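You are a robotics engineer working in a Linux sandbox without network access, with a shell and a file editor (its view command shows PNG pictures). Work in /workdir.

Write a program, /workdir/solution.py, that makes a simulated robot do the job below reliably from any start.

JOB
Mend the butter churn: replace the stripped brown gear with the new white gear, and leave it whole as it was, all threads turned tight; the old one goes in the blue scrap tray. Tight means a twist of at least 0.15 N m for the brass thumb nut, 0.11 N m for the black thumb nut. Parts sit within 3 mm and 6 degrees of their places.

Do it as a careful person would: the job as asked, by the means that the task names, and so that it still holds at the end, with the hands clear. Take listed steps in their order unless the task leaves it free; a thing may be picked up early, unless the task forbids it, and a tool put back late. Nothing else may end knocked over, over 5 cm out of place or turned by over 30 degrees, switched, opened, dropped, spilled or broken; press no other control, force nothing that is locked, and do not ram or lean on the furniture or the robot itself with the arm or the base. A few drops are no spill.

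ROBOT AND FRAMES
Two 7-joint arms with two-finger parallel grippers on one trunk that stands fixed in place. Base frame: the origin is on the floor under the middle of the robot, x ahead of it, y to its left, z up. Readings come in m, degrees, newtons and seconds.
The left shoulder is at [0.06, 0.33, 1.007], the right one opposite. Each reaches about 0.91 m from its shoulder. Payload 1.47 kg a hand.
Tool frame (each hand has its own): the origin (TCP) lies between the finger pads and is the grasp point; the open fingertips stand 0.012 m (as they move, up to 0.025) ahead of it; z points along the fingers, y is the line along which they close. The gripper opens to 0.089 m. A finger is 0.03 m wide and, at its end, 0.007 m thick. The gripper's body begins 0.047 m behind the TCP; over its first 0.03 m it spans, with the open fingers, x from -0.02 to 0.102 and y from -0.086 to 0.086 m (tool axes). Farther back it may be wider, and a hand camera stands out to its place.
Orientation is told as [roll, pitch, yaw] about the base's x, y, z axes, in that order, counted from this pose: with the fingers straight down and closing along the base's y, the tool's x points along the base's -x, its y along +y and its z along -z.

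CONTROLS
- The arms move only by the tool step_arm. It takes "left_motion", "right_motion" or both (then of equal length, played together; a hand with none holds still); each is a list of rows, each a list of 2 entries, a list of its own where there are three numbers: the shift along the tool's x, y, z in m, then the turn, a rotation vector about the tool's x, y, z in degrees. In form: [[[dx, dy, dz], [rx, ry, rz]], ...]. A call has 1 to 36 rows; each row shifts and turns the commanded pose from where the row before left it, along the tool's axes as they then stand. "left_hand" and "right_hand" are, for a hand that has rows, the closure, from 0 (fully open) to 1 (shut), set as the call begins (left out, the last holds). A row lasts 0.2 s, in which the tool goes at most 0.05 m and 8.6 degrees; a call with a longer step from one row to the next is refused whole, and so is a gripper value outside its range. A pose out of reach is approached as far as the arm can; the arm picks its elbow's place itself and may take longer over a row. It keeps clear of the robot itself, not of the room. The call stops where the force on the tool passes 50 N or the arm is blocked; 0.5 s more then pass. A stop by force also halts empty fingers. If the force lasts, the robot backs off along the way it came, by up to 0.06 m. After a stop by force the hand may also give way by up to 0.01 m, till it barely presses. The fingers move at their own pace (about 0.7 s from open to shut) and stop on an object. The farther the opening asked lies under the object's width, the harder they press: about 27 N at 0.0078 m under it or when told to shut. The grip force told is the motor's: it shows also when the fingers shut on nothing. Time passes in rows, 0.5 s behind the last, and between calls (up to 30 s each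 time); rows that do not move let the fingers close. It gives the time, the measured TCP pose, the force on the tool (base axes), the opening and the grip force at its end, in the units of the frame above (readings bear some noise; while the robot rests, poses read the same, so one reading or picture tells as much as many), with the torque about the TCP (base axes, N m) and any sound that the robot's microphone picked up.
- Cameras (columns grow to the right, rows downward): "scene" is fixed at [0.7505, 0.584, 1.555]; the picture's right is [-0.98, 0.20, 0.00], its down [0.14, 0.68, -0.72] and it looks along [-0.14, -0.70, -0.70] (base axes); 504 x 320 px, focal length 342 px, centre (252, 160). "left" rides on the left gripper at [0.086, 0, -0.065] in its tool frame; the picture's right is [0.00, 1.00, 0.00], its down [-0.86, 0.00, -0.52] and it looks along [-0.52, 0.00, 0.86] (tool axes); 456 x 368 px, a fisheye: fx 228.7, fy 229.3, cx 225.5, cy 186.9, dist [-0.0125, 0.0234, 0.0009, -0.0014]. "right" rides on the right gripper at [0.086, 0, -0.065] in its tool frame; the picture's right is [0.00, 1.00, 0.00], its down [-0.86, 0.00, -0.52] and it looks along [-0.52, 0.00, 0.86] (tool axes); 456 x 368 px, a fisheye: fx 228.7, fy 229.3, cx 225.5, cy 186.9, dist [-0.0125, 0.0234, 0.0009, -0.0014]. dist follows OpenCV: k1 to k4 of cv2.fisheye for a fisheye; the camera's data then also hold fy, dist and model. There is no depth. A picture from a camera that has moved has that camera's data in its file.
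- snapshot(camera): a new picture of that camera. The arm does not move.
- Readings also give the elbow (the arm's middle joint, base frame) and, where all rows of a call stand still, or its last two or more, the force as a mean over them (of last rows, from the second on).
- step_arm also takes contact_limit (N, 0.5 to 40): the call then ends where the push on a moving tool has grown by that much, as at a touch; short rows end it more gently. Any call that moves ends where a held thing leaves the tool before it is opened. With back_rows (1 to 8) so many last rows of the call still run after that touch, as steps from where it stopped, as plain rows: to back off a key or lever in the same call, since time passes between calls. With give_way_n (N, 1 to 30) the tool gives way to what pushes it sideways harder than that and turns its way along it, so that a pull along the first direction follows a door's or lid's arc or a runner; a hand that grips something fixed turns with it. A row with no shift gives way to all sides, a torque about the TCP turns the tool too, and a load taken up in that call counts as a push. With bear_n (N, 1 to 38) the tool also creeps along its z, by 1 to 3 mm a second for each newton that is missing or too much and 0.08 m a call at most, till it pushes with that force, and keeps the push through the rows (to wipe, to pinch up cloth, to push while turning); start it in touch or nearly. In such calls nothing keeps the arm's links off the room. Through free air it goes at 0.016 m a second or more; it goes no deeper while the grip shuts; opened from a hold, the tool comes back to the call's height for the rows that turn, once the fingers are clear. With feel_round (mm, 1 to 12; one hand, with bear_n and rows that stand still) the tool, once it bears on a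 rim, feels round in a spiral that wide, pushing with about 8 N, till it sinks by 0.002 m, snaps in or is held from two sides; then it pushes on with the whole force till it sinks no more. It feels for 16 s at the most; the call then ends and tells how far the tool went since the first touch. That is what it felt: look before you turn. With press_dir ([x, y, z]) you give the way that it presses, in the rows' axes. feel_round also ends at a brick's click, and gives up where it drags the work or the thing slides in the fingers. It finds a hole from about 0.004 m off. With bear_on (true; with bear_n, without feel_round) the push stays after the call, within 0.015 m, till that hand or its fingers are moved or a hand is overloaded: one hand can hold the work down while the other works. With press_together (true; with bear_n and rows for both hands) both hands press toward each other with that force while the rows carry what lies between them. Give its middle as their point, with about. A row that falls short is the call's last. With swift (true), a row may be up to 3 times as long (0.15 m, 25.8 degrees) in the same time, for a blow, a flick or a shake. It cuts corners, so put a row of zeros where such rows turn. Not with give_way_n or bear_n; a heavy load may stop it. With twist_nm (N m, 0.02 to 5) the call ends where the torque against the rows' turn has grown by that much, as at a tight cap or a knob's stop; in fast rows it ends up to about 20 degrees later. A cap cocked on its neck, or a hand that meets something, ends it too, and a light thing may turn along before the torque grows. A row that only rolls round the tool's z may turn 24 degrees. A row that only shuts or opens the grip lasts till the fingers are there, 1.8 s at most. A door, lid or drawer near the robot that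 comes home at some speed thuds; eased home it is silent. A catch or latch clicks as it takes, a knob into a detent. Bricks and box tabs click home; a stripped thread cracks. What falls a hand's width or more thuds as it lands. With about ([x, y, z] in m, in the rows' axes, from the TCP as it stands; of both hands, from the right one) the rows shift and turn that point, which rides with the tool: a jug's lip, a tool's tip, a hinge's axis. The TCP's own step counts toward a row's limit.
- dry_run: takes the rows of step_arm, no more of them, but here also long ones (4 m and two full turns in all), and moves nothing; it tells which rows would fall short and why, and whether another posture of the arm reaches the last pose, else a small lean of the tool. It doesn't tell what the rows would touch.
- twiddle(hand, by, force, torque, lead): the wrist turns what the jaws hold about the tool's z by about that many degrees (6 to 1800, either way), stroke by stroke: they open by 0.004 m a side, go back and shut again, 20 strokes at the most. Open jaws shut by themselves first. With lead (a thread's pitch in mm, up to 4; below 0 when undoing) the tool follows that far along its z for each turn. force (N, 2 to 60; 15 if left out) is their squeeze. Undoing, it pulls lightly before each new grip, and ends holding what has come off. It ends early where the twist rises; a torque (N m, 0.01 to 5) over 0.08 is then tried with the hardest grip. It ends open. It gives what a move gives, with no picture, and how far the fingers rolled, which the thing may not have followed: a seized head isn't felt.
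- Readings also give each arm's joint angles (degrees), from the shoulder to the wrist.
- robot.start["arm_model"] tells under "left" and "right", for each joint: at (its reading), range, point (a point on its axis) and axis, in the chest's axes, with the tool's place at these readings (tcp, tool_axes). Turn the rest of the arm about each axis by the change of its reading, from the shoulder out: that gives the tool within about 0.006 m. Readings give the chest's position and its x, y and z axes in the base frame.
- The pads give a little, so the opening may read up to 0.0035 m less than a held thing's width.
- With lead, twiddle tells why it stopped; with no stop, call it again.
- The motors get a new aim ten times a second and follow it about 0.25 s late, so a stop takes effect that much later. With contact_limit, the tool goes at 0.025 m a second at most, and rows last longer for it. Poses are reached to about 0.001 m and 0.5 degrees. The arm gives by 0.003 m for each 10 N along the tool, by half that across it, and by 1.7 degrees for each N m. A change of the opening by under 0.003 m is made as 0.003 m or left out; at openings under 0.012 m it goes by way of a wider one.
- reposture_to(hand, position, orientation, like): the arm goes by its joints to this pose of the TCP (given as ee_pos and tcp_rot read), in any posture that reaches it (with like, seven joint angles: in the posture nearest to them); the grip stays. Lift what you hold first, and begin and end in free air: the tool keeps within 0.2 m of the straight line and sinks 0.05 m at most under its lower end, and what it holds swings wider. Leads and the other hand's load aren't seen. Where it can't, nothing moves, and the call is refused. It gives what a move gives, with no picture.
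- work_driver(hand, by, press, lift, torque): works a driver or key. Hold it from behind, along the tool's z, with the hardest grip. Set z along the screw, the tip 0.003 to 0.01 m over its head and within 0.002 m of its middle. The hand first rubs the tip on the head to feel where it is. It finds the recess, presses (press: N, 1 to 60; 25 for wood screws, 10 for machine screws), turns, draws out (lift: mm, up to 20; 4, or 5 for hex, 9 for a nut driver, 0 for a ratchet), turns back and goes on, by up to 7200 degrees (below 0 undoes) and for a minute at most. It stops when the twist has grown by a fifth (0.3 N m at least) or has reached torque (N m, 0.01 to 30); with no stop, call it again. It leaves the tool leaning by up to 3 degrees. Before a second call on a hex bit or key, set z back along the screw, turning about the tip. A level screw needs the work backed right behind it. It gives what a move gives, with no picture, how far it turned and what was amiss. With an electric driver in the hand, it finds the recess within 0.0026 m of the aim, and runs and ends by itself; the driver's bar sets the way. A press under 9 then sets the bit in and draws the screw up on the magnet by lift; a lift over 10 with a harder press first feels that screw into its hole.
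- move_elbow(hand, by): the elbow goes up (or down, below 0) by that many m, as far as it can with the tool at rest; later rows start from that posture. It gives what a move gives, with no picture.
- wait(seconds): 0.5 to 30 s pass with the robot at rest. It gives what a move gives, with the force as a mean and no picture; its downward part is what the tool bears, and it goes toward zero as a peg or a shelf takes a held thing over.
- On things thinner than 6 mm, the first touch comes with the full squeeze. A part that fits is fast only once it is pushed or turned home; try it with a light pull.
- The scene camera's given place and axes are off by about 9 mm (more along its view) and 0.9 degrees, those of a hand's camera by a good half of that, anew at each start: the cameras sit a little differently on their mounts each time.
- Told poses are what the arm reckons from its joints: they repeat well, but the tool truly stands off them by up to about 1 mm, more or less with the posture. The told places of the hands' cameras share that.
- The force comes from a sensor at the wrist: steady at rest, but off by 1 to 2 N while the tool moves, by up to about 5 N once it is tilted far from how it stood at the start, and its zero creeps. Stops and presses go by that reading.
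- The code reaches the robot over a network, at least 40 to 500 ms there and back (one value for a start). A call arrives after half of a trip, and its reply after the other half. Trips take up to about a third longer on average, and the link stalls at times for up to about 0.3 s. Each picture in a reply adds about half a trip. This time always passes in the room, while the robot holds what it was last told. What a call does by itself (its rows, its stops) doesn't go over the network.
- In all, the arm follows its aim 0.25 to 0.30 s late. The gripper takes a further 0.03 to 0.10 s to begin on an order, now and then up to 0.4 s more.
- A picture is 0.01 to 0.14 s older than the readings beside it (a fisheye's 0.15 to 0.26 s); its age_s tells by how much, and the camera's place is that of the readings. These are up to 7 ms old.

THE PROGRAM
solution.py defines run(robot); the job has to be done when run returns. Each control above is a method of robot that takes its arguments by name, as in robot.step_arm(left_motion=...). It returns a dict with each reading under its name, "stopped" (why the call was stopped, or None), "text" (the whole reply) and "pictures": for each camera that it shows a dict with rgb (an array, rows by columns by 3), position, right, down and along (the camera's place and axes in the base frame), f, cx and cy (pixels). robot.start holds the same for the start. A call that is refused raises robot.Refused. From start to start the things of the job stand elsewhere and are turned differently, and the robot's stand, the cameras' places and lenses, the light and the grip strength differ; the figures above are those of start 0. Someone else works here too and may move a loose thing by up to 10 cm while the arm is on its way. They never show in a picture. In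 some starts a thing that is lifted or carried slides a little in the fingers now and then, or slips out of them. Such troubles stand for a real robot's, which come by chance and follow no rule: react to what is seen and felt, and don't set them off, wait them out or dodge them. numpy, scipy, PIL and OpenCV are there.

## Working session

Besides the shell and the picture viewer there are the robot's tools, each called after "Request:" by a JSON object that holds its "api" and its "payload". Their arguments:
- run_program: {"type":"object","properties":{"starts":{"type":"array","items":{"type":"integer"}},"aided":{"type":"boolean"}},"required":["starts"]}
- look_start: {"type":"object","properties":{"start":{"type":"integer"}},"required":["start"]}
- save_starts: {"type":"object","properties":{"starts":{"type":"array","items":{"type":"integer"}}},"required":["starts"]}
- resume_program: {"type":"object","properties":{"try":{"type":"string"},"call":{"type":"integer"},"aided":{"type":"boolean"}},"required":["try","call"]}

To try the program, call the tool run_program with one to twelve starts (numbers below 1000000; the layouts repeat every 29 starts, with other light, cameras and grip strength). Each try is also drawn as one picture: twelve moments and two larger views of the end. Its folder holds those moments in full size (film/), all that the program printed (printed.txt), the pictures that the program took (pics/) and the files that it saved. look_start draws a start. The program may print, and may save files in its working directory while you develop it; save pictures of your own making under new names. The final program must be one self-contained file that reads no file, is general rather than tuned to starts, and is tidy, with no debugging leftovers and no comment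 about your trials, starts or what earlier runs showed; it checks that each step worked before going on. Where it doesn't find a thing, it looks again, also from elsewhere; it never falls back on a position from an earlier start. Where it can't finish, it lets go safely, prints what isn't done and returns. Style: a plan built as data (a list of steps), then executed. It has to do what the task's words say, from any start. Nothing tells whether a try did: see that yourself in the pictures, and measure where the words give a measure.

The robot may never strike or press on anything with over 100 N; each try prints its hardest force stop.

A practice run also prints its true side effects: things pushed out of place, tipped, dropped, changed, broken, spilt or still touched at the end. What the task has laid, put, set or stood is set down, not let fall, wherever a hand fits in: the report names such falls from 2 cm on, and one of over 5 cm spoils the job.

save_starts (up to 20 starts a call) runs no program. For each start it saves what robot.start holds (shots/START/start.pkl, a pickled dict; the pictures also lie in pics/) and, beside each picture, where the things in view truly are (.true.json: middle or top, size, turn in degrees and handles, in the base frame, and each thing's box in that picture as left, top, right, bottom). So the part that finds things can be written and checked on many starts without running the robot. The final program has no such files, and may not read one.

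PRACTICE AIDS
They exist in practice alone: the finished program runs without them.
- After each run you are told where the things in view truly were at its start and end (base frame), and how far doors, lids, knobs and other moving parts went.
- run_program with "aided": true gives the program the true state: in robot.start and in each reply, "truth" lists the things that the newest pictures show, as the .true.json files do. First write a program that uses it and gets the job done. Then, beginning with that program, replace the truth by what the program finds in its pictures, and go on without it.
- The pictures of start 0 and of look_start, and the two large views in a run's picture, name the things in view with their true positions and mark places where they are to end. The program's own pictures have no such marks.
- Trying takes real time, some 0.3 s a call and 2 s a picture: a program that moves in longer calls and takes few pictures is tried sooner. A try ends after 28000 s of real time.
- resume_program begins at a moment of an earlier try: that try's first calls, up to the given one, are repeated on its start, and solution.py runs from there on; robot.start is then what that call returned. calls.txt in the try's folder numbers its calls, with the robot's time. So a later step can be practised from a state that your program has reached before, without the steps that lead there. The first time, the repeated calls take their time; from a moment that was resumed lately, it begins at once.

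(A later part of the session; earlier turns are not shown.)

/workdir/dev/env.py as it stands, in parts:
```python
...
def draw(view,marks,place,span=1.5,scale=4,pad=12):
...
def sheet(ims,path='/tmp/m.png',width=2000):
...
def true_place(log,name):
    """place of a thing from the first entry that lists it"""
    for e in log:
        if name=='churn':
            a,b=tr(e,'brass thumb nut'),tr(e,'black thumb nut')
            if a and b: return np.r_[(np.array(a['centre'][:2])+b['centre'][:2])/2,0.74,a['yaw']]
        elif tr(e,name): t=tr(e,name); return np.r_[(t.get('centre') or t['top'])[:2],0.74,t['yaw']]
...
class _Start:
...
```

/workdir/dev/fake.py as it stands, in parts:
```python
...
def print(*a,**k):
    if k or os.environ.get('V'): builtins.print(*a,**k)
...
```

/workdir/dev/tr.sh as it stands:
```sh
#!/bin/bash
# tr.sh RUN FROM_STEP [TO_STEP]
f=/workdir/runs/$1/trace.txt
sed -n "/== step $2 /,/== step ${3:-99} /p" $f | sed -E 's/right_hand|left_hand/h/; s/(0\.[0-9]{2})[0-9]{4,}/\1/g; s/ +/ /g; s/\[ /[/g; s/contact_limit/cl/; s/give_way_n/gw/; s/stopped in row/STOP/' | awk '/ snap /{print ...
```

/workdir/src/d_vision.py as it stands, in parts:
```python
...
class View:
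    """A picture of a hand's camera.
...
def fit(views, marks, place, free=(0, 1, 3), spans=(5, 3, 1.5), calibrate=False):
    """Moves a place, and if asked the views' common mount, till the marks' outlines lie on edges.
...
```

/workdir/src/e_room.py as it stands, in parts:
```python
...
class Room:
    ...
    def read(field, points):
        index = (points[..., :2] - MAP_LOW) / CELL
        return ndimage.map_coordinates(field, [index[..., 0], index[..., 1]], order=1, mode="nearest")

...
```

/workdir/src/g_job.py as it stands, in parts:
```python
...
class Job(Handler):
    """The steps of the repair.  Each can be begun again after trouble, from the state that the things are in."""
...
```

Request:
{"api": "run_program", "payload": {"starts": [146,169,148,152,150,157,164,166,167,170,172,173], "aided": true}}

```text
start 146: the program ran to its end; ended at 986 s after 419 calls; force stops 0; side effects: none; picture: runs/052_start146/film.png
truly, at the start (base frame, m): butter churn middle [0.711, -0.173, 0.855], turned -106.0 degrees; new white gear middle [0.797, 0.103, 0.77], turned -151.0 degrees; gear cover middle [0.7, -0.211, 0.917], turned -106.0 degrees; churn crank middle [0.684, -0.265, 0.963], turned -106.0 degrees; brass thumb nut middle [0.71, -0.175, 0.929], turned -106.0 degrees; black thumb nut middle [0.693, -0.235, 0.969], turned -106.0 degrees; stripped brown gear middle [0.693, -0.235, 0.93], turned -106.0 degrees; churn scrap top [0.674, 0.277, 0.744], turned -86.0 degrees
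truly, at the end (base frame, m): butter churn middle [0.711, -0.173, 0.855], turned -107.0 degrees; new white gear middle [0.693, -0.235, 0.93], turned 163.0 degrees; gear cover middle [0.701, -0.21, 0.917], turned -106.0 degrees; churn crank middle [0.685, -0.265, 0.963], turned -107.0 degrees; brass thumb nut middle [0.711, -0.174, 0.929], turned 163.0 degrees; black thumb nut middle [0.693, -0.235, 0.969], turned -11.0 degrees; stripped brown gear middle [0.674, 0.277, 0.774], turned -23.0 degrees; churn scrap top [0.674, 0.277, 0.744], turned -86.0 degrees
! crank -0.6
The churn is mended.

start 169: the program ran to its end; ended at 1160 s after 431 calls; force stops 0; side effects: none; picture: runs/052_start169/film.png
truly, at the start (base frame, m): butter churn middle [0.675, -0.022, 0.855], turned -110.0 degrees; new white gear middle [0.848, 0.102, 0.77], turned 49.0 degrees; gear cover middle [0.662, -0.059, 0.917], turned -110.0 degrees; churn crank middle [0.643, -0.112, 0.963], turned -110.0 degrees; brass thumb nut middle [0.675, -0.024, 0.929], turned -110.0 degrees; black thumb nut middle [0.653, -0.083, 0.969], turned -110.0 degrees; stripped brown gear middle [0.653, -0.083, 0.93], turned -110.0 degrees; churn scrap top [0.662, 0.239, 0.744], turned -57.0 degrees
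truly, at the end (base frame, m): butter churn middle [0.676, -0.022, 0.855], turned -112.0 degrees; new white gear middle [0.652, -0.083, 0.93], turned -23.0 degrees; gear cover middle [0.662, -0.059, 0.917], turned -112.0 degrees; churn crank middle [0.64, -0.111, 0.963], turned -113.0 degrees; brass thumb nut middle [0.675, -0.024, 0.929], turned -92.0 degrees; black thumb nut middle [0.652, -0.082, 0.969], turned -82.0 degrees; stripped brown gear middle [0.663, 0.239, 0.774], turned -126.0 degrees; churn scrap top [0.662, 0.239, 0.744], turned -57.0 degrees
! crank -0.4
The churn is mended.

start 148: the program ran to its end; ended at 1166 s after 449 calls; force stops 0; side effects: none; picture: runs/052_start148/film.png
truly, at the start (base frame, m): butter churn middle [0.603, -0.123, 0.855], turned -67.0 degrees; new white gear middle [0.754, -0.137, 0.77], turned 127.0 degrees; gear cover middle [0.619, -0.159, 0.917], turned -67.0 degrees; churn crank middle [0.64, -0.211, 0.963], turned -67.0 degrees; brass thumb nut middle [0.604, -0.124, 0.929], turned -67.0 degrees; black thumb nut middle [0.628, -0.182, 0.969], turned -67.0 degrees; stripped brown gear middle [0.628, -0.182, 0.93], turned -67.0 degrees; churn scrap top [0.807, 0.213, 0.744], turned -118.0 degrees
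truly, at the end (base frame, m): butter churn middle [0.601, -0.072, 0.855], turned -66.0 degrees; new white gear middle [0.627, -0.131, 0.93], turned 114.0 degrees; gear cover middle [0.617, -0.108, 0.917], turned -66.0 degrees; churn crank middle [0.64, -0.159, 0.963], turned -66.0 degrees; brass thumb nut middle [0.602, -0.073, 0.929], turned 20.0 degrees; black thumb nut middle [0.627, -0.131, 0.969], turned -153.0 degrees; stripped brown gear middle [0.807, 0.212, 0.774], turned 19.0 degrees; churn scrap top [0.807, 0.213, 0.744], turned -118.0 degrees
truly, parts that move: wheelie bin lid turns from 0 (shut) to 110 (open) degrees: -0 at the start, -0 to -0 on the way, -0 at the end
Trouble at 'take off the cover': the cover has slipped out of the right hand
! crank -0.1
The churn is mended.

start 152: the program ran to its end; ended at 1114 s after 462 calls; force stops 0; side effects: none; picture: runs/052_start152/film.png
truly, at the start (base frame, m): butter churn middle [0.682, -0.209, 0.855], turned -72.0 degrees; new white gear middle [0.868, -0.075, 0.77], turned 40.0 degrees; gear cover middle [0.694, -0.246, 0.917], turned -72.0 degrees; churn crank middle [0.712, -0.3, 0.963], turned -72.0 degrees; brass thumb nut middle [0.682, -0.21, 0.929], turned -72.0 degrees; black thumb nut middle [0.702, -0.27, 0.969], turned -72.0 degrees; stripped brown gear middle [0.702, -0.27, 0.93], turned -72.0 degrees; churn scrap top [0.679, 0.186, 0.744], turned -117.0 degrees
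truly, at the end (base frame, m): butter churn middle [0.682, -0.209, 0.855], turned -72.0 degrees; new white gear middle [0.703, -0.271, 0.93], turned -74.0 degrees; gear cover middle [0.695, -0.247, 0.917], turned -72.0 degrees; churn crank middle [0.712, -0.301, 0.963], turned -74.0 degrees; brass thumb nut middle [0.683, -0.211, 0.929], turned -174.0 degrees; black thumb nut middle [0.702, -0.271, 0.969], turned 32.0 degrees; stripped brown gear middle [0.68, 0.186, 0.774], turned 34.0 degrees; churn scrap top [0.679, 0.186, 0.744], turned -117.0 degrees
! crank -1.3
The churn is mended.

start 150: the program ran to its end; ended at 1128 s after 516 calls; force stops 0; side effects: none; picture: runs/052_start150/film.png
truly, at the start (base frame, m): butter churn middle [0.688, -0.192, 0.855], turned -127.0 degrees; new white gear middle [0.849, -0.252, 0.77], turned -127.0 degrees; gear cover middle [0.664, -0.224, 0.917], turned -127.0 degrees; churn crank middle [0.631, -0.269, 0.963], turned -127.0 degrees; brass thumb nut middle [0.687, -0.194, 0.929], turned -127.0 degrees; black thumb nut middle [0.65, -0.244, 0.969], turned -127.0 degrees; stripped brown gear middle [0.649, -0.244, 0.93], turned -127.0 degrees; churn scrap top [0.74, 0.19, 0.744], turned -98.0 degrees
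truly, at the end (base frame, m): butter churn middle [0.686, -0.194, 0.855], turned -127.0 degrees; new white gear middle [0.647, -0.246, 0.93], turned -129.0 degrees; gear cover middle [0.662, -0.225, 0.917], turned -127.0 degrees; churn crank middle [0.628, -0.27, 0.963], turned -129.0 degrees; brass thumb nut middle [0.685, -0.195, 0.929], turned 59.0 degrees; black thumb nut middle [0.647, -0.245, 0.969], turned 72.0 degrees; stripped brown gear middle [0.74, 0.188, 0.774], turned -20.0 degrees; churn scrap top [0.74, 0.19, 0.744], turned -98.0 degrees
truly, parts that move: wheelie bin lid turns from 0 (shut) to 110 (open) degrees: -0 at the start, -0 to -0 on the way, -0 at the end
Trouble at 'fit the white gear': the right hand has missed the white gear
Trouble at 'fit the white gear': the right hand can't get at the white gear
Trouble at 'screw on the black nut': the black nut doesn't go on
! crank -1.0
The churn is mended.

start 157: the program ran to its end; ended at 1112 s after 466 calls; force stops 0; side effects: none; picture: runs/052_start157/film.png
truly, at the start (base frame, m): butter churn middle [0.696, -0.318, 0.855], turned -98.0 degrees; new white gear middle [0.72, 0.01, 0.77], turned 23.0 degrees; gear cover middle [0.691, -0.357, 0.917], turned -98.0 degrees; churn crank middle [0.684, -0.413, 0.963], turned -98.0 degrees; brass thumb nut middle [0.696, -0.319, 0.929], turned -98.0 degrees; black thumb nut middle [0.688, -0.382, 0.969], turned -98.0 degrees; stripped brown gear middle [0.688, -0.382, 0.93], turned -98.0 degrees; churn scrap top [0.762, 0.192, 0.744], turned -104.0 degrees
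truly, at the end (base frame, m): butter churn middle [0.697, -0.318, 0.855], turned -98.0 degrees; gear cover middle [0.692, -0.357, 0.917], turned -97.0 degrees; churn crank middle [0.685, -0.413, 0.963], turned -97.0 degrees; brass thumb nut middle [0.697, -0.319, 0.929], turned -80.0 degrees; black thumb nut middle [0.67, -0.534, 0.748], turned -81.0 degrees; stripped brown gear middle [0.762, 0.194, 0.774], turned 37.0 degrees; churn scrap top [0.762, 0.192, 0.744], turned -104.0 degrees
truly, parts that move: wheelie bin lid turns from 0 (shut) to 110 (open) degrees: -0 at the start, -0 to -0 on the way, -0 at the end
Trouble at 'screw on the black nut': the right hand has no clear way
Trouble at 'screw on the black nut': the right hand has no clear way
Trouble at 'screw on the black nut': the right hand has no clear way
Trouble at 'screw on the black nut': the right hand has no clear way
Trouble at 'screw on the black nut': the right hand has no clear way
Trouble at 'screw on the black nut': the right hand has no clear way
Not done: screw on the black nut; point the crank as it was; take the hands away

start 164: the program ran to its end; ended at 1032 s after 433 calls; force stops 0; side effects: none; picture: runs/052_start164/film.png
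truly, at the start (base frame, m): butter churn middle [0.682, -0.247, 0.855], turned -99.0 degrees; new white gear middle [0.808, 0.037, 0.77], turned 47.0 degrees; gear cover middle [0.676, -0.286, 0.917], turned -99.0 degrees; churn crank middle [0.667, -0.342, 0.963], turned -99.0 degrees; brass thumb nut middle [0.682, -0.249, 0.929], turned -99.0 degrees; black thumb nut middle [0.672, -0.311, 0.969], turned -99.0 degrees; stripped brown gear middle [0.672, -0.311, 0.93], turned -99.0 degrees; churn scrap top [0.652, 0.158, 0.744], turned -79.0 degrees
truly, at the end (base frame, m): butter churn middle [0.683, -0.247, 0.855], turned -101.0 degrees; new white gear middle [0.672, -0.311, 0.93], turned -102.0 degrees; gear cover middle [0.677, -0.286, 0.917], turned -101.0 degrees; churn crank middle [0.665, -0.341, 0.964], turned -103.0 degrees; black thumb nut middle [0.671, -0.31, 0.969], turned -175.0 degrees; stripped brown gear middle [0.652, 0.157, 0.774], turned -50.0 degrees; churn scrap top [0.652, 0.158, 0.744], turned -79.0 degrees
! crank -2.5
The churn is mended.

start 166: the program ran to its end; ended at 1046 s after 403 calls; force stops 0; side effects: none; picture: runs/052_start166/film.png
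truly, at the start (base frame, m): butter churn middle [0.67, -0.144, 0.855], turned -60.0 degrees; new white gear middle [0.666, -0.328, 0.77], turned -135.0 degrees; gear cover middle [0.69, -0.178, 0.917], turned -60.0 degrees; churn crank middle [0.718, -0.227, 0.963], turned -60.0 degrees; brass thumb nut middle [0.67, -0.146, 0.929], turned -60.0 degrees; black thumb nut middle [0.702, -0.2, 0.969], turned -60.0 degrees; stripped brown gear middle [0.702, -0.2, 0.93], turned -60.0 degrees; churn scrap top [0.677, 0.158, 0.744], turned -93.0 degrees
truly, at the end (base frame, m): butter churn middle [0.67, -0.14, 0.855], turned -62.0 degrees; new white gear middle [0.701, -0.197, 0.93], turned -62.0 degrees; gear cover middle [0.688, -0.174, 0.917], turned -62.0 degrees; churn crank middle [0.716, -0.225, 0.963], turned -62.0 degrees; brass thumb nut middle [0.671, -0.142, 0.929], turned 150.0 degrees; black thumb nut middle [0.7, -0.197, 0.969], turned -145.0 degrees; stripped brown gear middle [0.676, 0.158, 0.774], turned -28.0 degrees; churn scrap top [0.677, 0.158, 0.744], turned -93.0 degrees
! crank -0.1
The churn is mended.

start 167: the program ran to its end; ended at 168 s after 97 calls; force stops 0; side effects: none; picture: runs/052_start167/film.png
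truly, at the start (base frame, m): butter churn middle [0.679, -0.031, 0.855], turned -113.0 degrees; new white gear middle [0.737, -0.224, 0.77], turned -172.0 degrees; gear cover middle [0.664, -0.068, 0.917], turned -113.0 degrees; churn crank middle [0.641, -0.119, 0.963], turned -113.0 degrees; brass thumb nut middle [0.679, -0.033, 0.929], turned -113.0 degrees; black thumb nut middle [0.654, -0.091, 0.969], turned -113.0 degrees; stripped brown gear middle [0.654, -0.091, 0.93], turned -113.0 degrees; churn scrap top [0.606, 0.219, 0.744], turned -111.0 degrees
truly, at the end (base frame, m): butter churn middle [0.679, -0.039, 0.855], turned -118.0 degrees; new white gear middle [0.737, -0.224, 0.77], turned -172.0 degrees; gear cover middle [0.661, -0.074, 0.917], turned -118.0 degrees; churn crank middle [0.634, -0.123, 0.963], turned -120.0 degrees; brass thumb nut middle [0.679, -0.041, 0.929], turned -118.0 degrees; stripped brown gear middle [0.649, -0.096, 0.93], turned -120.0 degrees; churn scrap top [0.606, 0.219, 0.744], turned -111.0 degrees; blue scrap tray middle [0.606, 0.219, 0.751], turned -111.0 degrees
Trouble at 'take off the black nut': the right hand has missed the black nut
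Trouble at 'take off the black nut': the right hand has missed the black nut
Trouble at 'take off the black nut': the right hand has missed the black nut
Trouble at 'take off the black nut': the right hand has missed the black nut
Trouble at 'take off the black nut': the right hand has missed the black nut
Trouble at 'take off the black nut': the right hand has missed the black nut
Not done: take off the black nut; take off the crank; take off the brass nut; take off the cover; put the brown gear in the tray; fit the white gear; stand the churn where it stood; fit the cover; screw on the brass nut; fit the crank; screw on the black nut; point the crank as it was; take the hands away

start 170: the program ran to its end; ended at 1032 s after 435 calls; force stops 0; side effects: none; picture: runs/052_start170/film.png
truly, at the start (base frame, m): butter churn middle [0.629, -0.139, 0.855], turned -95.0 degrees; new white gear middle [0.743, 0.023, 0.77], turned -8.0 degrees; gear cover middle [0.626, -0.179, 0.917], turned -95.0 degrees; churn crank middle [0.621, -0.235, 0.963], turned -95.0 degrees; brass thumb nut middle [0.629, -0.141, 0.929], turned -95.0 degrees; black thumb nut middle [0.624, -0.204, 0.969], turned -95.0 degrees; stripped brown gear middle [0.624, -0.204, 0.93], turned -95.0 degrees; churn scrap top [0.779, 0.281, 0.744], turned -106.0 degrees
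truly, at the end (base frame, m): butter churn middle [0.629, -0.138, 0.855], turned -96.0 degrees; new white gear middle [0.624, -0.202, 0.93], turned -7.0 degrees; gear cover middle [0.626, -0.177, 0.917], turned -96.0 degrees; churn crank middle [0.62, -0.234, 0.963], turned -97.0 degrees; brass thumb nut middle [0.629, -0.14, 0.929], turned 140.0 degrees; black thumb nut middle [0.623, -0.203, 0.969], turned -176.0 degrees; stripped brown gear middle [0.78, 0.281, 0.774], turned -21.0 degrees; churn scrap top [0.779, 0.281, 0.744], turned -106.0 degrees
truly, parts that move: wheelie bin lid turns from 0 (shut) to 110 (open) degrees: -0 at the start, -0 to -0 on the way, -0 at the end
! crank 0.5
The churn is mended.

start 172: the program ran to its end; ended at 1018 s after 411 calls; force stops 0; side effects: none; picture: runs/052_start172/film.png
truly, at the start (base frame, m): butter churn middle [0.668, -0.2, 0.855], turned -102.0 degrees; new white gear middle [0.709, -0.418, 0.77], turned 15.0 degrees; gear cover middle [0.66, -0.239, 0.917], turned -102.0 degrees; churn crank middle [0.648, -0.294, 0.963], turned -102.0 degrees; brass thumb nut middle [0.668, -0.202, 0.929], turned -102.0 degrees; black thumb nut middle [0.655, -0.263, 0.969], turned -102.0 degrees; stripped brown gear middle [0.655, -0.263, 0.93], turned -102.0 degrees; churn scrap top [0.649, 0.173, 0.744], turned -116.0 degrees; blue scrap tray middle [0.649, 0.173, 0.751], turned -116.0 degrees
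truly, at the end (base frame, m): butter churn middle [0.668, -0.2, 0.855], turned -103.0 degrees; new white gear middle [0.654, -0.263, 0.93], turned -14.0 degrees; gear cover middle [0.66, -0.239, 0.917], turned -103.0 degrees; churn crank middle [0.647, -0.294, 0.963], turned -104.0 degrees; brass thumb nut middle [0.668, -0.202, 0.929], turned 112.0 degrees; black thumb nut middle [0.654, -0.263, 0.969], turned 15.0 degrees; stripped brown gear middle [0.649, 0.173, 0.774], turned -90.0 degrees; churn scrap top [0.649, 0.173, 0.744], turned -116.0 degrees
! crank -1.1
The churn is mended.

start 173: the program ran to its end; ended at 944 s after 415 calls; force stops 0; side effects: none; picture: runs/052_start173/film.png
truly, at the start (base frame, m): butter churn middle [0.642, -0.115, 0.855], turned -111.0 degrees; new white gear middle [0.794, -0.173, 0.77], turned 41.0 degrees; gear cover middle [0.627, -0.152, 0.917], turned -111.0 degrees; churn crank middle [0.606, -0.205, 0.963], turned -111.0 degrees; brass thumb nut middle [0.641, -0.117, 0.929], turned -111.0 degrees; black thumb nut middle [0.618, -0.175, 0.969], turned -111.0 degrees; stripped brown gear middle [0.618, -0.175, 0.93], turned -111.0 degrees; churn scrap top [0.651, 0.206, 0.744], turned -117.0 degrees
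truly, at the end (base frame, m): butter churn middle [0.642, -0.115, 0.855], turned -112.0 degrees; new white gear middle [0.618, -0.175, 0.93], turned -22.0 degrees; gear cover middle [0.628, -0.152, 0.917], turned -111.0 degrees; churn crank middle [0.607, -0.205, 0.963], turned -112.0 degrees; brass thumb nut middle [0.641, -0.117, 0.929], turned 174.0 degrees; black thumb nut middle [0.617, -0.175, 0.969], turned -9.0 degrees; stripped brown gear middle [0.65, 0.206, 0.774], turned -85.0 degrees; churn scrap top [0.651, 0.206, 0.744], turned -117.0 degrees
! crank -0.2
The churn is mended.
```

```bash
cd /workdir && W=170 bash dev/tr.sh 052_start167 2 | cut -c1-175 | head -62
```

```text
== step 2 take_measure ()
 elbow 0.161
#9 t21 r locate>go>move 9r {} p[0.5887 -0.0949 1.158 ] r[0.1 0. -155.6] F[0.1 0.2 -0.2] T[-0.04 0.01 -0.01] w0.0889 j3 25.2 
#10 snap 3 take_measure>calibrate>locate>snap [buttec [0.679 -0.031 0.855] -113 0] [whiteg [0.737 -0.224 0.77] -172 0] [gearc [0.664 -0.068 0.917] -113 0] [churnc [0.641 
 search 0.82 [0.6678 -0.0519 0.7459 247.0466]
 fit 0.86 [0.6677 -0.0519 0.7459 247.0933] 
 note churn [0.6677 -0.0519 0.7459 247.0933]
 elbow 0.165
#11 t25 r locate>go>move 14r {} p[0.6404 0.0022 1.0465] r[-11.8 2.1 124.5] F[0.1 -0.1 -0.2] T[0.02 0.01 0. ] w0.0889 j3 13.6 
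#12 snap 4 take_measure>calibrate>locate>snap [buttec [0.679 -0.031 0.855] -113 0] [whiteg [0.737 -0.224 0.77] -172 0] [gearc [0.664 -0.068 0.917] -113 0] [churnc [0.641 
 search 0.96 [0.6737 -0.0639 0.7459 247.0933]
 fit 0.73 [0.6745 -0.0632 0.7459 246.9472] 
 note churn [0.6745 -0.0632 0.7459 246.9472]
 elbow 0.159
#13 t28 r locate>go>move 13r {} p[0.6114 -0.095 1.0679] r[0.1 0.3 -156.8] F[0.2 0.3 -0.2] T[-0.04 0.04 -0.01] w0.0889 j3 26.9 
#14 snap 5 take_measure>calibrate>locate>snap [buttec [0.679 -0.031 0.855] -113 0] [whiteg [0.737 -0.224 0.77] -172 0] [gearc [0.664 -0.068 0.917] -113 0] [churnc [0.641 
 search 0.81 [0.6685 -0.0552 0.7459 246.9472]
 fit 0.63 [0.668 -0.0543 0.7459 247.2976] 
 note churn [0.668 -0.0543 0.7459 247.2976]
 elbow 0.139
#15 t32 r locate>go>move 14r {} p[0.6947 -0.1184 1.0459] r[11.7 2. -75.5] F[0.1 0.1 -0.1] T[-0.02 0.01 -0.01] w0.0889 j3 36.9 
#16 snap 6 take_measure>calibrate>locate>snap [buttec [0.679 -0.031 0.855] -113 0] [whiteg [0.737 -0.224 0.77] -172 0] [gearc [0.664 -0.068 0.917] -113 0] [churnc [0.641 
 search 0.87 [0.658 -0.0583 0.7459 247.2976]
 fit 0.5 [0.657 -0.0596 0.7459 247.3582] 
 note churn [0.657 -0.0596 0.7459 247.3582]
 fit 0.73 [0.6688 -0.0555 0.691 249.801 ] [-0.0049 -0.0268 0.0405 -0.4563 2.9616 -1.6861 0.1028]
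 note churn [0.6688 -0.0555 0.691 249.801 ]
 elbow 0.14
#17 t34 r feel_top>go>move 6r {} p[0.6576 -0.0852 0.9725] r[0. 0.1 -75.4] F[0. 0. -0.1] T[-0.01 0.01 0. ] w0.0889 j3 34.8 
#18 t36 r take_measure>feel_top>grip 1r {'h': 0.86} p[0.6562 -0.0866 0.9752] r[-0.3 -0.3 -75.4] F[-5.4 -3.2 4.2] T[-0.27 0.17 0. ] w0.0304 j3 34.6 
#19 t37 r feel_top>feel>move 27r {'cl': 2.5} p[0.6558 -0.0871 0.9749] r[-0.6 -0.5 -75.4] F[-4.4 -2.4 1.4] T[-0.15 0.13 -0.01] w0.0304 j3 34.5 STOP 3 (right hand): the force on
#20 t38 r take_measure>feel_top>move 1r {} p[0.658 -0.0855 0.9762] r[-0.2 0.1 -76. ] F[-6.3 -4.7 4.7] T[-0.41 0.39 0.01] w0.0304 j3 34.5 
 fit 0.63 [0.6676 -0.058 0.713 248.2383] [-0.0014 -0.0149 0.0272 -0.2628 1.811 -0.4293 0.4527]
 note churn [0.6676 -0.058 0.713 248.2383]
 search 0.9 [0.62 0.205 0.713 67.5 ]
 note tray [0.62 0.205 0.713 67.5 ]
 search 0.9 [0.76 -0.23 0.713 0. ]
 note white gear [0.76 -0.23 0.713 0. ]
#21 t41 r locate>go>grip 1r {'h': 0.43} p[0.657 -0.086 0.9757] r[-0.1 0. -75.9] F[0.2 0.2 -0.3] T[-0.02 0.03 -0.01] w0.0499 j3 34.6 
 elbow 0.141
#22 t45 r locate>go>move 19r {} p[0.6051 -0.0383 1.0123] r[-1. 0.4 158.5] F[0.2 0.1 0. ] T[-0.01 0.03 0. ] w0.0499 j3 15.1 
#23 snap 7 take_measure>read_crank>locate>snap [buttec [0.681 -0.038 0.855] -117 0] [whiteg [0.737 -0.224 0.77] -172 0] [gearc [0.663 -0.073 0.917] -117 0] [churnc [0.637
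 search 0.85 [0.6716 -0.066 0.713 240.7383]
 fit 0.85 [0.6701 -0.0658 0.713 244.1436] 
 note churn [0.6701 -0.0658 0.713 244.1436]
 search 0.74 [0.6564 -0.0941 0.915 245. ]
 fit 0.44 [0.6564 -0.0941 0.915 244.2036] 
== step 3 remove ('black nut',)
 elbow 0.16
#24 t48 r locate>go>move 9r {} p[0.6066 -0.0969 1.0145] r[0.1 0. -156.6] F[0.1 0.2 0. ] T[-0.03 0.04 -0.01] w0.0499 j3 20.5 
#25 snap 8 remove>take_off>locate>snap [buttec [0.681 -0.038 0.855] -117 0] [whiteg [0.737 -0.224 0.77] -172 0] [gearc [0.663 -0.073 0.917] -117 0] [churnc [0.637 -0.123 
 search 0.83 [0.6681 -0.0638 0.713 244.1436]
 fit 0.86 [0.6666 -0.0639 0.713 243.9786] 
 note churn [0.6666 -0.0639 0.713 243.9786]
 elbow 0.126
 elbow 0.16
#26 t50 r feel_top>go>move 5r {} p[0.6526 -0.0919 0.9869] r[0.1 0. -156.7] F[0.2 0. -0.3] T[0. 0.03 -0.01] w0.0499 j3 19.0 
#27 t52 r take_off>feel_top>grip 1r {'h': 0.86} p[0.6534 -0.0947 0.9869] r[0.2 0. -156.9] F[-0.1 -3.4 0.6] T[0.01 0.01 0.02] w0.0249 j3 18.8 
#28 t53 r feel_top>feel>move 17r {'cl': 2.5} p[0.6534 -0.0948 0.9869] r[0.1 0. -156.8] F[-0.8 -2.6 0.8] T[-0.01 0.03 0. ] w0.0249 j3 18.8 STOP 3 (right hand): the force on the
#29 t54 r take_off>feel_top>move 1r {} p[0.6532 -0.0947 0.9869] r[0.2 0. -156.8] F[1.2 -3.4 0.5] T[-0.02 0. 0.04] w0.0249 j3 18.8 
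#30 t55 r come_down>go>grip 1r {'h': 0.49} p[0.6527 -0.0923 0.9865] r[-0.3 -0.1 -156.8] F[0.2 0. -0.1] T[0. 0.04 -0.01] w0.0444 j3 19.0 
 elbow 0.161
```

```bash
cd /workdir && W=90 bash dev/tr.sh 052_start157 13 | cut -c1-175 | head -40; echo ------; grep -nE "== step|shift_churn|note churn|Trouble" runs/052_start148/trace.txt | sed -E 's/ +/ /g' | cut -c1-150 | sed -n 14,50p
```

```text
== step 13 install ('black nut',)
 elbow 0.135
#367 t917 r locate>go>move 9r {} p[0.6414 -0.3991 1.0421] r[0.1 0.1 -139.9] F[-0.4 -0.6 0.3] T[0.1 -0.07 0.01] w0.0124 j3 9.5 
#368 snap 29 attempt>install>locate>snap [buttec [0.697 -0.318 0.855] -98 0] [whiteg [0.68
 search 0.84 [0.6947 -0.3518 0.7406 263.4279]
 fit 0.93 [0.6945 -0.3518 0.7406 263.5508] 
 note churn [0.6945 -0.3518 0.7406 263.5508]
 elbow 0.049
#369 t921 r locate>go>move 13r {} p[0.5884 -0.5091 0.8434] r[0.1 -0.1 160. ] F[-0.8 -0.5 0. ] T[0.09 -0.11 0.01] w0.0124 j3 -2.0 
#370 snap 30 install>pick>locate>snap [buttec [0.697 -0.318 0.855] -98 0] [whiteg [0.688 -
 search 0.96 [0.6704 -0.5363 0.7406 0. ]
 fit 0.69 [0.6711 -0.5355 0.7406 0. ] 
 note black nut [0.6711 -0.5355 0.7406 0. ]
 elbow 0.023
#371 t924 r come_down>go>move 6r {'h': 0.42} p[0.6706 -0.536 0.7996] r[0.1 -0.1 160. ] F[-0.5 -0.5 0.6] T[0.08 -0.07 0. ] w0.0517 j3 -1.8 
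#372 t927 r pick>come_down>move 8r {'cl': 5} p[0.671 -0.5355 0.7682] r[0.1 -0.1 160. ] F[-0.1 -0.6 0.6] T[0.09 -0.01 0. ] w0.0517 j3 -1.8 
#373 t928 r pick>seize>grip 1r {'h': 1.0} p[0.671 -0.5355 0.7683] r[0.1 -0.1 160. ] F[0.1 -0.6 0.6] T[0.11 0.01 0.01] w0.0248 j3 -1.8 
#374 t929 r pick>centre>grip 1r {'h': 0.58} p[0.671 -0.5355 0.7683] r[0.1 -0.1 160. ] F[0. -0.7 0.7] T[0.11 -0.01 0. ] w0.0367 j3 -1.8 
#375 t931 r pick>centre>roll 4r {} p[0.6717 -0.5359 0.7693] r[0.2 0.1 -110. ] F[0.5 -1.2 0.5] T[0.17 0.04 0.01] w0.0367 j3 15.4 
#376 t933 r centre>seize>grip 1r {'h': 1.0} p[0.6707 -0.5356 0.7689] r[0.2 0.1 -110.1] F[-0.4 -0.7 0.6] T[0.12 -0.05 0. ] w0.0244 j3 15.4 
#377 t934 r install>pick>move 3r {} p[0.6709 -0.5358 0.7935] r[0.2 0.2 -110.1] F[-0.4 -0.7 0.1] T[0.12 -0.04 0. ] w0.0244 j3 15.8 
#378 t936 r go>feel>move 4r {'cl': 5} p[0.6707 -0.5357 0.8082] r[0.2 0.1 -110.1] F[-0.7 -0.5 0.6] T[0.09 -0.09 0. ] w0.0244 j3 16.1 
Trouble at 'screw on the black nut': the right hand has no clear way
== step 13 install ('black nut',)
 elbow 0.009
 rooms [0.048 0.0394 0.0309 0.0227 0.0148 0.0074 0.0004 -0.0059 -0.0113] [-30.2 44.9 16.1 80.1 -13.4 56.7 -81.2]
#379 t938 r go>set_elbow>reposture 0r {'hand': 'right'} p[0.6714 -0.5356 0.8087] r[-0.1 -0.1 -110.1] F[-0.8 -0.7 0.3] T[0.11 -0.1 0. ] w0.0244 j3 2.6 
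#380 t939 r go>set_elbow>reposture 0r {'hand': 'right'} p[0.6711 -0.5352 0.8087] r[-0.1 -0.1 -110. ] F[-0.8 -0.2 0.1] T[0.06 -0.11 -0.01] w0.0244 j3 -10.6 
 elbow now 0.03 [-10.9 44.5 -10.6 79.7 8.7 56.8 -93.3]
#381 t943 r put>go>move 14r {} p[0.67 -0.5345 0.7975] r[0.1 0. 159.9] F[-0.3 -0.7 0.4] T[0.12 -0.03 0.01] w0.0244 j3 -25.5 
#382 t945 r put>feel>move 10r {'cl': 3} p[0.6701 -0.5352 0.769 ] r[0.1 0. 160. ] F[-0.5 -0.8 0.9] T[0.09 -0.07 0. ] w0.0244 j3 -26.0 STOP 10 (right hand): the force on the too
#383 t946 r put>release>grip 1r {'h': 0.42} p[0.6701 -0.5351 0.769 ] r[0.1 0. 160. ] F[-0.5 -0.6 0.7] T[0.1 -0.08 -0.01] w0.0508 j3 -26.0 
#384 t948 r put>release>move 1r {} p[0.6701 -0.535 0.7999] r[0.1 0.1 160. ] F[-0.3 -0.7 0.5] T[0.1 -0.04 0. ] w0.0508 j3 -26.7 
 elbow 0.045
#385 t952 r locate>go>move 15r {} p[0.6437 -0.4007 1.042 ] r[0. 0.2 -139.6] F[-0.6 -0.3 0.2] T[0.06 -0.08 -0.01] w0.0508 j3 -20.6 
#386 snap 31 attempt>install>locate>snap [buttec [0.697 -0.318 0.855] -98 0] [whiteg [0.68
 search 0.83 [0.6945 -0.3518 0.7406 263.5508]
 fit 0.94 [0.6944 -0.3517 0.7406 263.5207] 
 note churn [0.6944 -0.3517 0.7406 263.5207]
 elbow 0.064
------
71: note churn [ 0.6145 -0.1518 0.7397 294.037 ]
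133:== step 4 remove ('crank',)
139: note churn [ 0.6149 -0.1523 0.7397 294.0977]
152:== step 5 remove ('brass nut',)
158: note churn [ 0.6148 -0.1521 0.7397 294.0316]
220:== step 6 remove ('cover',)
226: note churn [ 0.6149 -0.1521 0.7397 294.1782]
236:Trouble at 'take off the cover': the cover has slipped out of the right hand
261:== step 6 remove ('cover',)
262:== step 7 scrap ('brown gear',)
268: note churn [ 0.6146 -0.1521 0.7397 294.3183]
326:== step 8 install ('white gear',)
350: note churn [ 0.6148 -0.152 0.7397 294.346 ]
366: note churn [ 0.6144 -0.1524 0.7397 294.346 ]
375:== step 9 restore_churn ()
376:== step 10 install ('cover',)
379:#227 snap 26 make_way>shift_churn>locate>snap [buttec [0.603 -0.123 0.855] -67 0] [whiteg [0.629 -0.181 0.93] 172 0] [gearc [0.581 -0.267 0.752] -
382: note churn [ 0.6151 -0.152 0.7397 294.7108]
385:#229 t595 r shift_churn>come_down>move 11r {'contact_limit': 5} p[ 0.6149 -0.152 0.9233] r[ 0.3 -0.1 114.7] F[ 0. -0.4 1.1] T[ 0.04 -0.02 0. ] w0.
386:#230 t597 r shift_churn>seize>comply 6r {'give_way_n': 1, 'right_hand': 1.0} p[ 0.6157 -0.1514 0.9242] r[ 0.2 0. 114.7] F[ 1.1 -1.8 2.6] T[-0.09 0
387:#231 t603 r make_way>shift_churn>move 25r {} p[ 0.6147 -0.1019 0.924 ] r[ 0.3 -0.1 114.1] F[-0.7 -0.1 -9.5] T[ 0.01 -0.05 0. ] w0.058 j3 16.1 
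388: note churn [ 0.6143 -0.1024 0.7397 294.3108]
389:#232 t605 r shift_churn>release>grip 1r {'right_hand': 0.05405405405405406} p[ 0.6148 -0.1018 0.9244] r[ 0.2 -0.1 114.1] F[-0.2 -0.2 0.9] T[ 0.02 
390:#233 t606 r shift_churn>release>move 2r {} p[ 0.6145 -0.1017 0.9739] r[ 0.3 -0.1 114.1] F[-0.1 -0.2 0.4] T[ 0.02 -0.03 0. ] w0.0835 j3 16.0 
396: note churn [ 0.6138 -0.1028 0.7397 295.2669]
412: note churn [ 0.6144 -0.1021 0.7397 295.2669]
421:== step 11 install ('brass nut',)
427: note churn [ 0.6141 -0.1028 0.7397 296.0708]
520: note churn [ 0.6146 -0.1009 0.7397 296.0708]
529:== step 12 install ('crank',)
535: note churn [ 0.6128 -0.1013 0.7397 295.9117]
551: note churn [ 0.613 -0.1016 0.7397 295.9049]
567: note churn [ 0.6134 -0.1012 0.7397 295.9049]
576:== step 13 install ('black nut',)
582: note churn [ 0.613 -0.102 0.7397 295.95 ]
656: note churn [ 0.6128 -0.1021 0.7397 295.95 ]
665:== step 14 point_crank ()
```

```bash
cd /workdir && cat > /tmp/cal.py <<'EOF'
exec(open('/workdir/dev/env.py').read())
d=pickle.load(open('runs/052_start167/log.pkl','rb')); L=d['log']
job=Job(_Start(d['start'])); mount=np.zeros(7)
views=[View(e['pic'],mount,e['free']) for e in L[3:7]]
marks=job.marks(job.churn); p0=np.array([0.657,-0.0596,0.7459,247.36]); print('true',true_place(L,'churn'))
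ims=[draw(v,marks,p0,16,3,22) for v in views]
for spans in ((16,),(16,10),(16,10,6),(16,10,6,3,1.5,1.5)):
    mount[:]=0; p,s=fit(views,marks,p0,(0,1,2,3),spans,True); print(spans,p,s,mount)
ims+=[draw(v,marks,p,1.5,3,22) for v in views]
sheet(ims,width=1900)
EOF
python3 /tmp/cal.py; grep -h -m1 -A0 "fit .*\] \[" runs/0[2-5]*_start*/trace.txt | sed -E 's/ +/ /g' | awk '{print}' | tail -22
```

```text
true [   0.6665   -0.062     0.74   -113.    ]
(16,) [  0.6679  -0.0563   0.6982 249.6644] 0.5805687812411547 [-0.0044 -0.0233  0.0356 -0.5197  2.7823 -1.6045  0.7324]
(16, 10) [  0.6684  -0.056    0.6963 249.0165] 0.7173453246278665 [-0.0039 -0.0239  0.0373 -0.4796  2.4765 -1.0991  0.2723]
(16, 10, 6) [  0.6686  -0.0557   0.694  249.2242] 0.7224752667914086 [-0.0041 -0.0251  0.0388 -0.4428  2.5697 -1.2757  0.1909]
(16, 10, 6, 3, 1.5, 1.5) [  0.6688  -0.0555   0.691  249.801 ] 0.7320182571096251 [-0.0049 -0.0268  0.0405 -0.4563  2.9616 -1.6861  0.1028]
--
 fit 0.89 [ 0.6148 -0.1521 0.7281 293.8712] [-0.007 -0.0077 -0. -0.0986 0.4867 -0.2379 0.0747]
--
 fit 0.94 [ 0.668 -0.2183 0.7351 234.5155] [ 0.0034 0.0058 0.0012 0.1921 0.6649 -0.1562 0.0312]
--
 fit 0.9 [ 0.6924 -0.2403 0.7429 288.6578] [-0.0004 -0.0041 -0.0001 -0.0222 0.3503 0.1303 0.1201]
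--
 fit 0.93 [ 0.6932 -0.3514 0.7416 262.8501] [-0.0036 0.0062 0.0028 -0.1179 1.1126 -0.3602 0.0972]
--
 fit 0.92 [ 0.6771 -0.2789 0.7334 261.7295] [ 0.0032 0.0017 0.0034 -0.0161 0.2582 -0.0265 0.0307]
--
 fit 0.91 [ 0.6855 -0.1724 0.741 301.7413] [-0.0051 -0.0014 -0.0008 -0.1293 1.2367 -0.9547 0.1046]
--
 fit 0.73 [ 0.6688 -0.0555 0.691 249.801 ] [-0.0049 -0.0268 0.0405 -0.4563 2.9616 -1.6861 0.1028]
--
 fit 0.94 [ 0.6647 -0.0526 0.7361 249.8812] [-0.0063 -0.0016 0.0069 0.3132 -0.3789 0.3531 0.0191]
--
 fit 0.89 [ 0.6264 -0.1724 0.7339 264.6212] [ 0.0032 -0.0058 -0.0009 -0.4 0.0457 0.6202 0.1015]
--
 fit 0.89 [ 0.6614 -0.2338 0.7371 257.7615] [ 0.0014 0.0015 -0.0001 -0.6185 0.6497 -0.2267 0.1892]
--
 fit 0.91 [ 0.6294 -0.1452 0.7223 249.6083] [-0.0049 -0.0071 -0.0007 0.3355 0.8621 -0.8101 0.0261]
```

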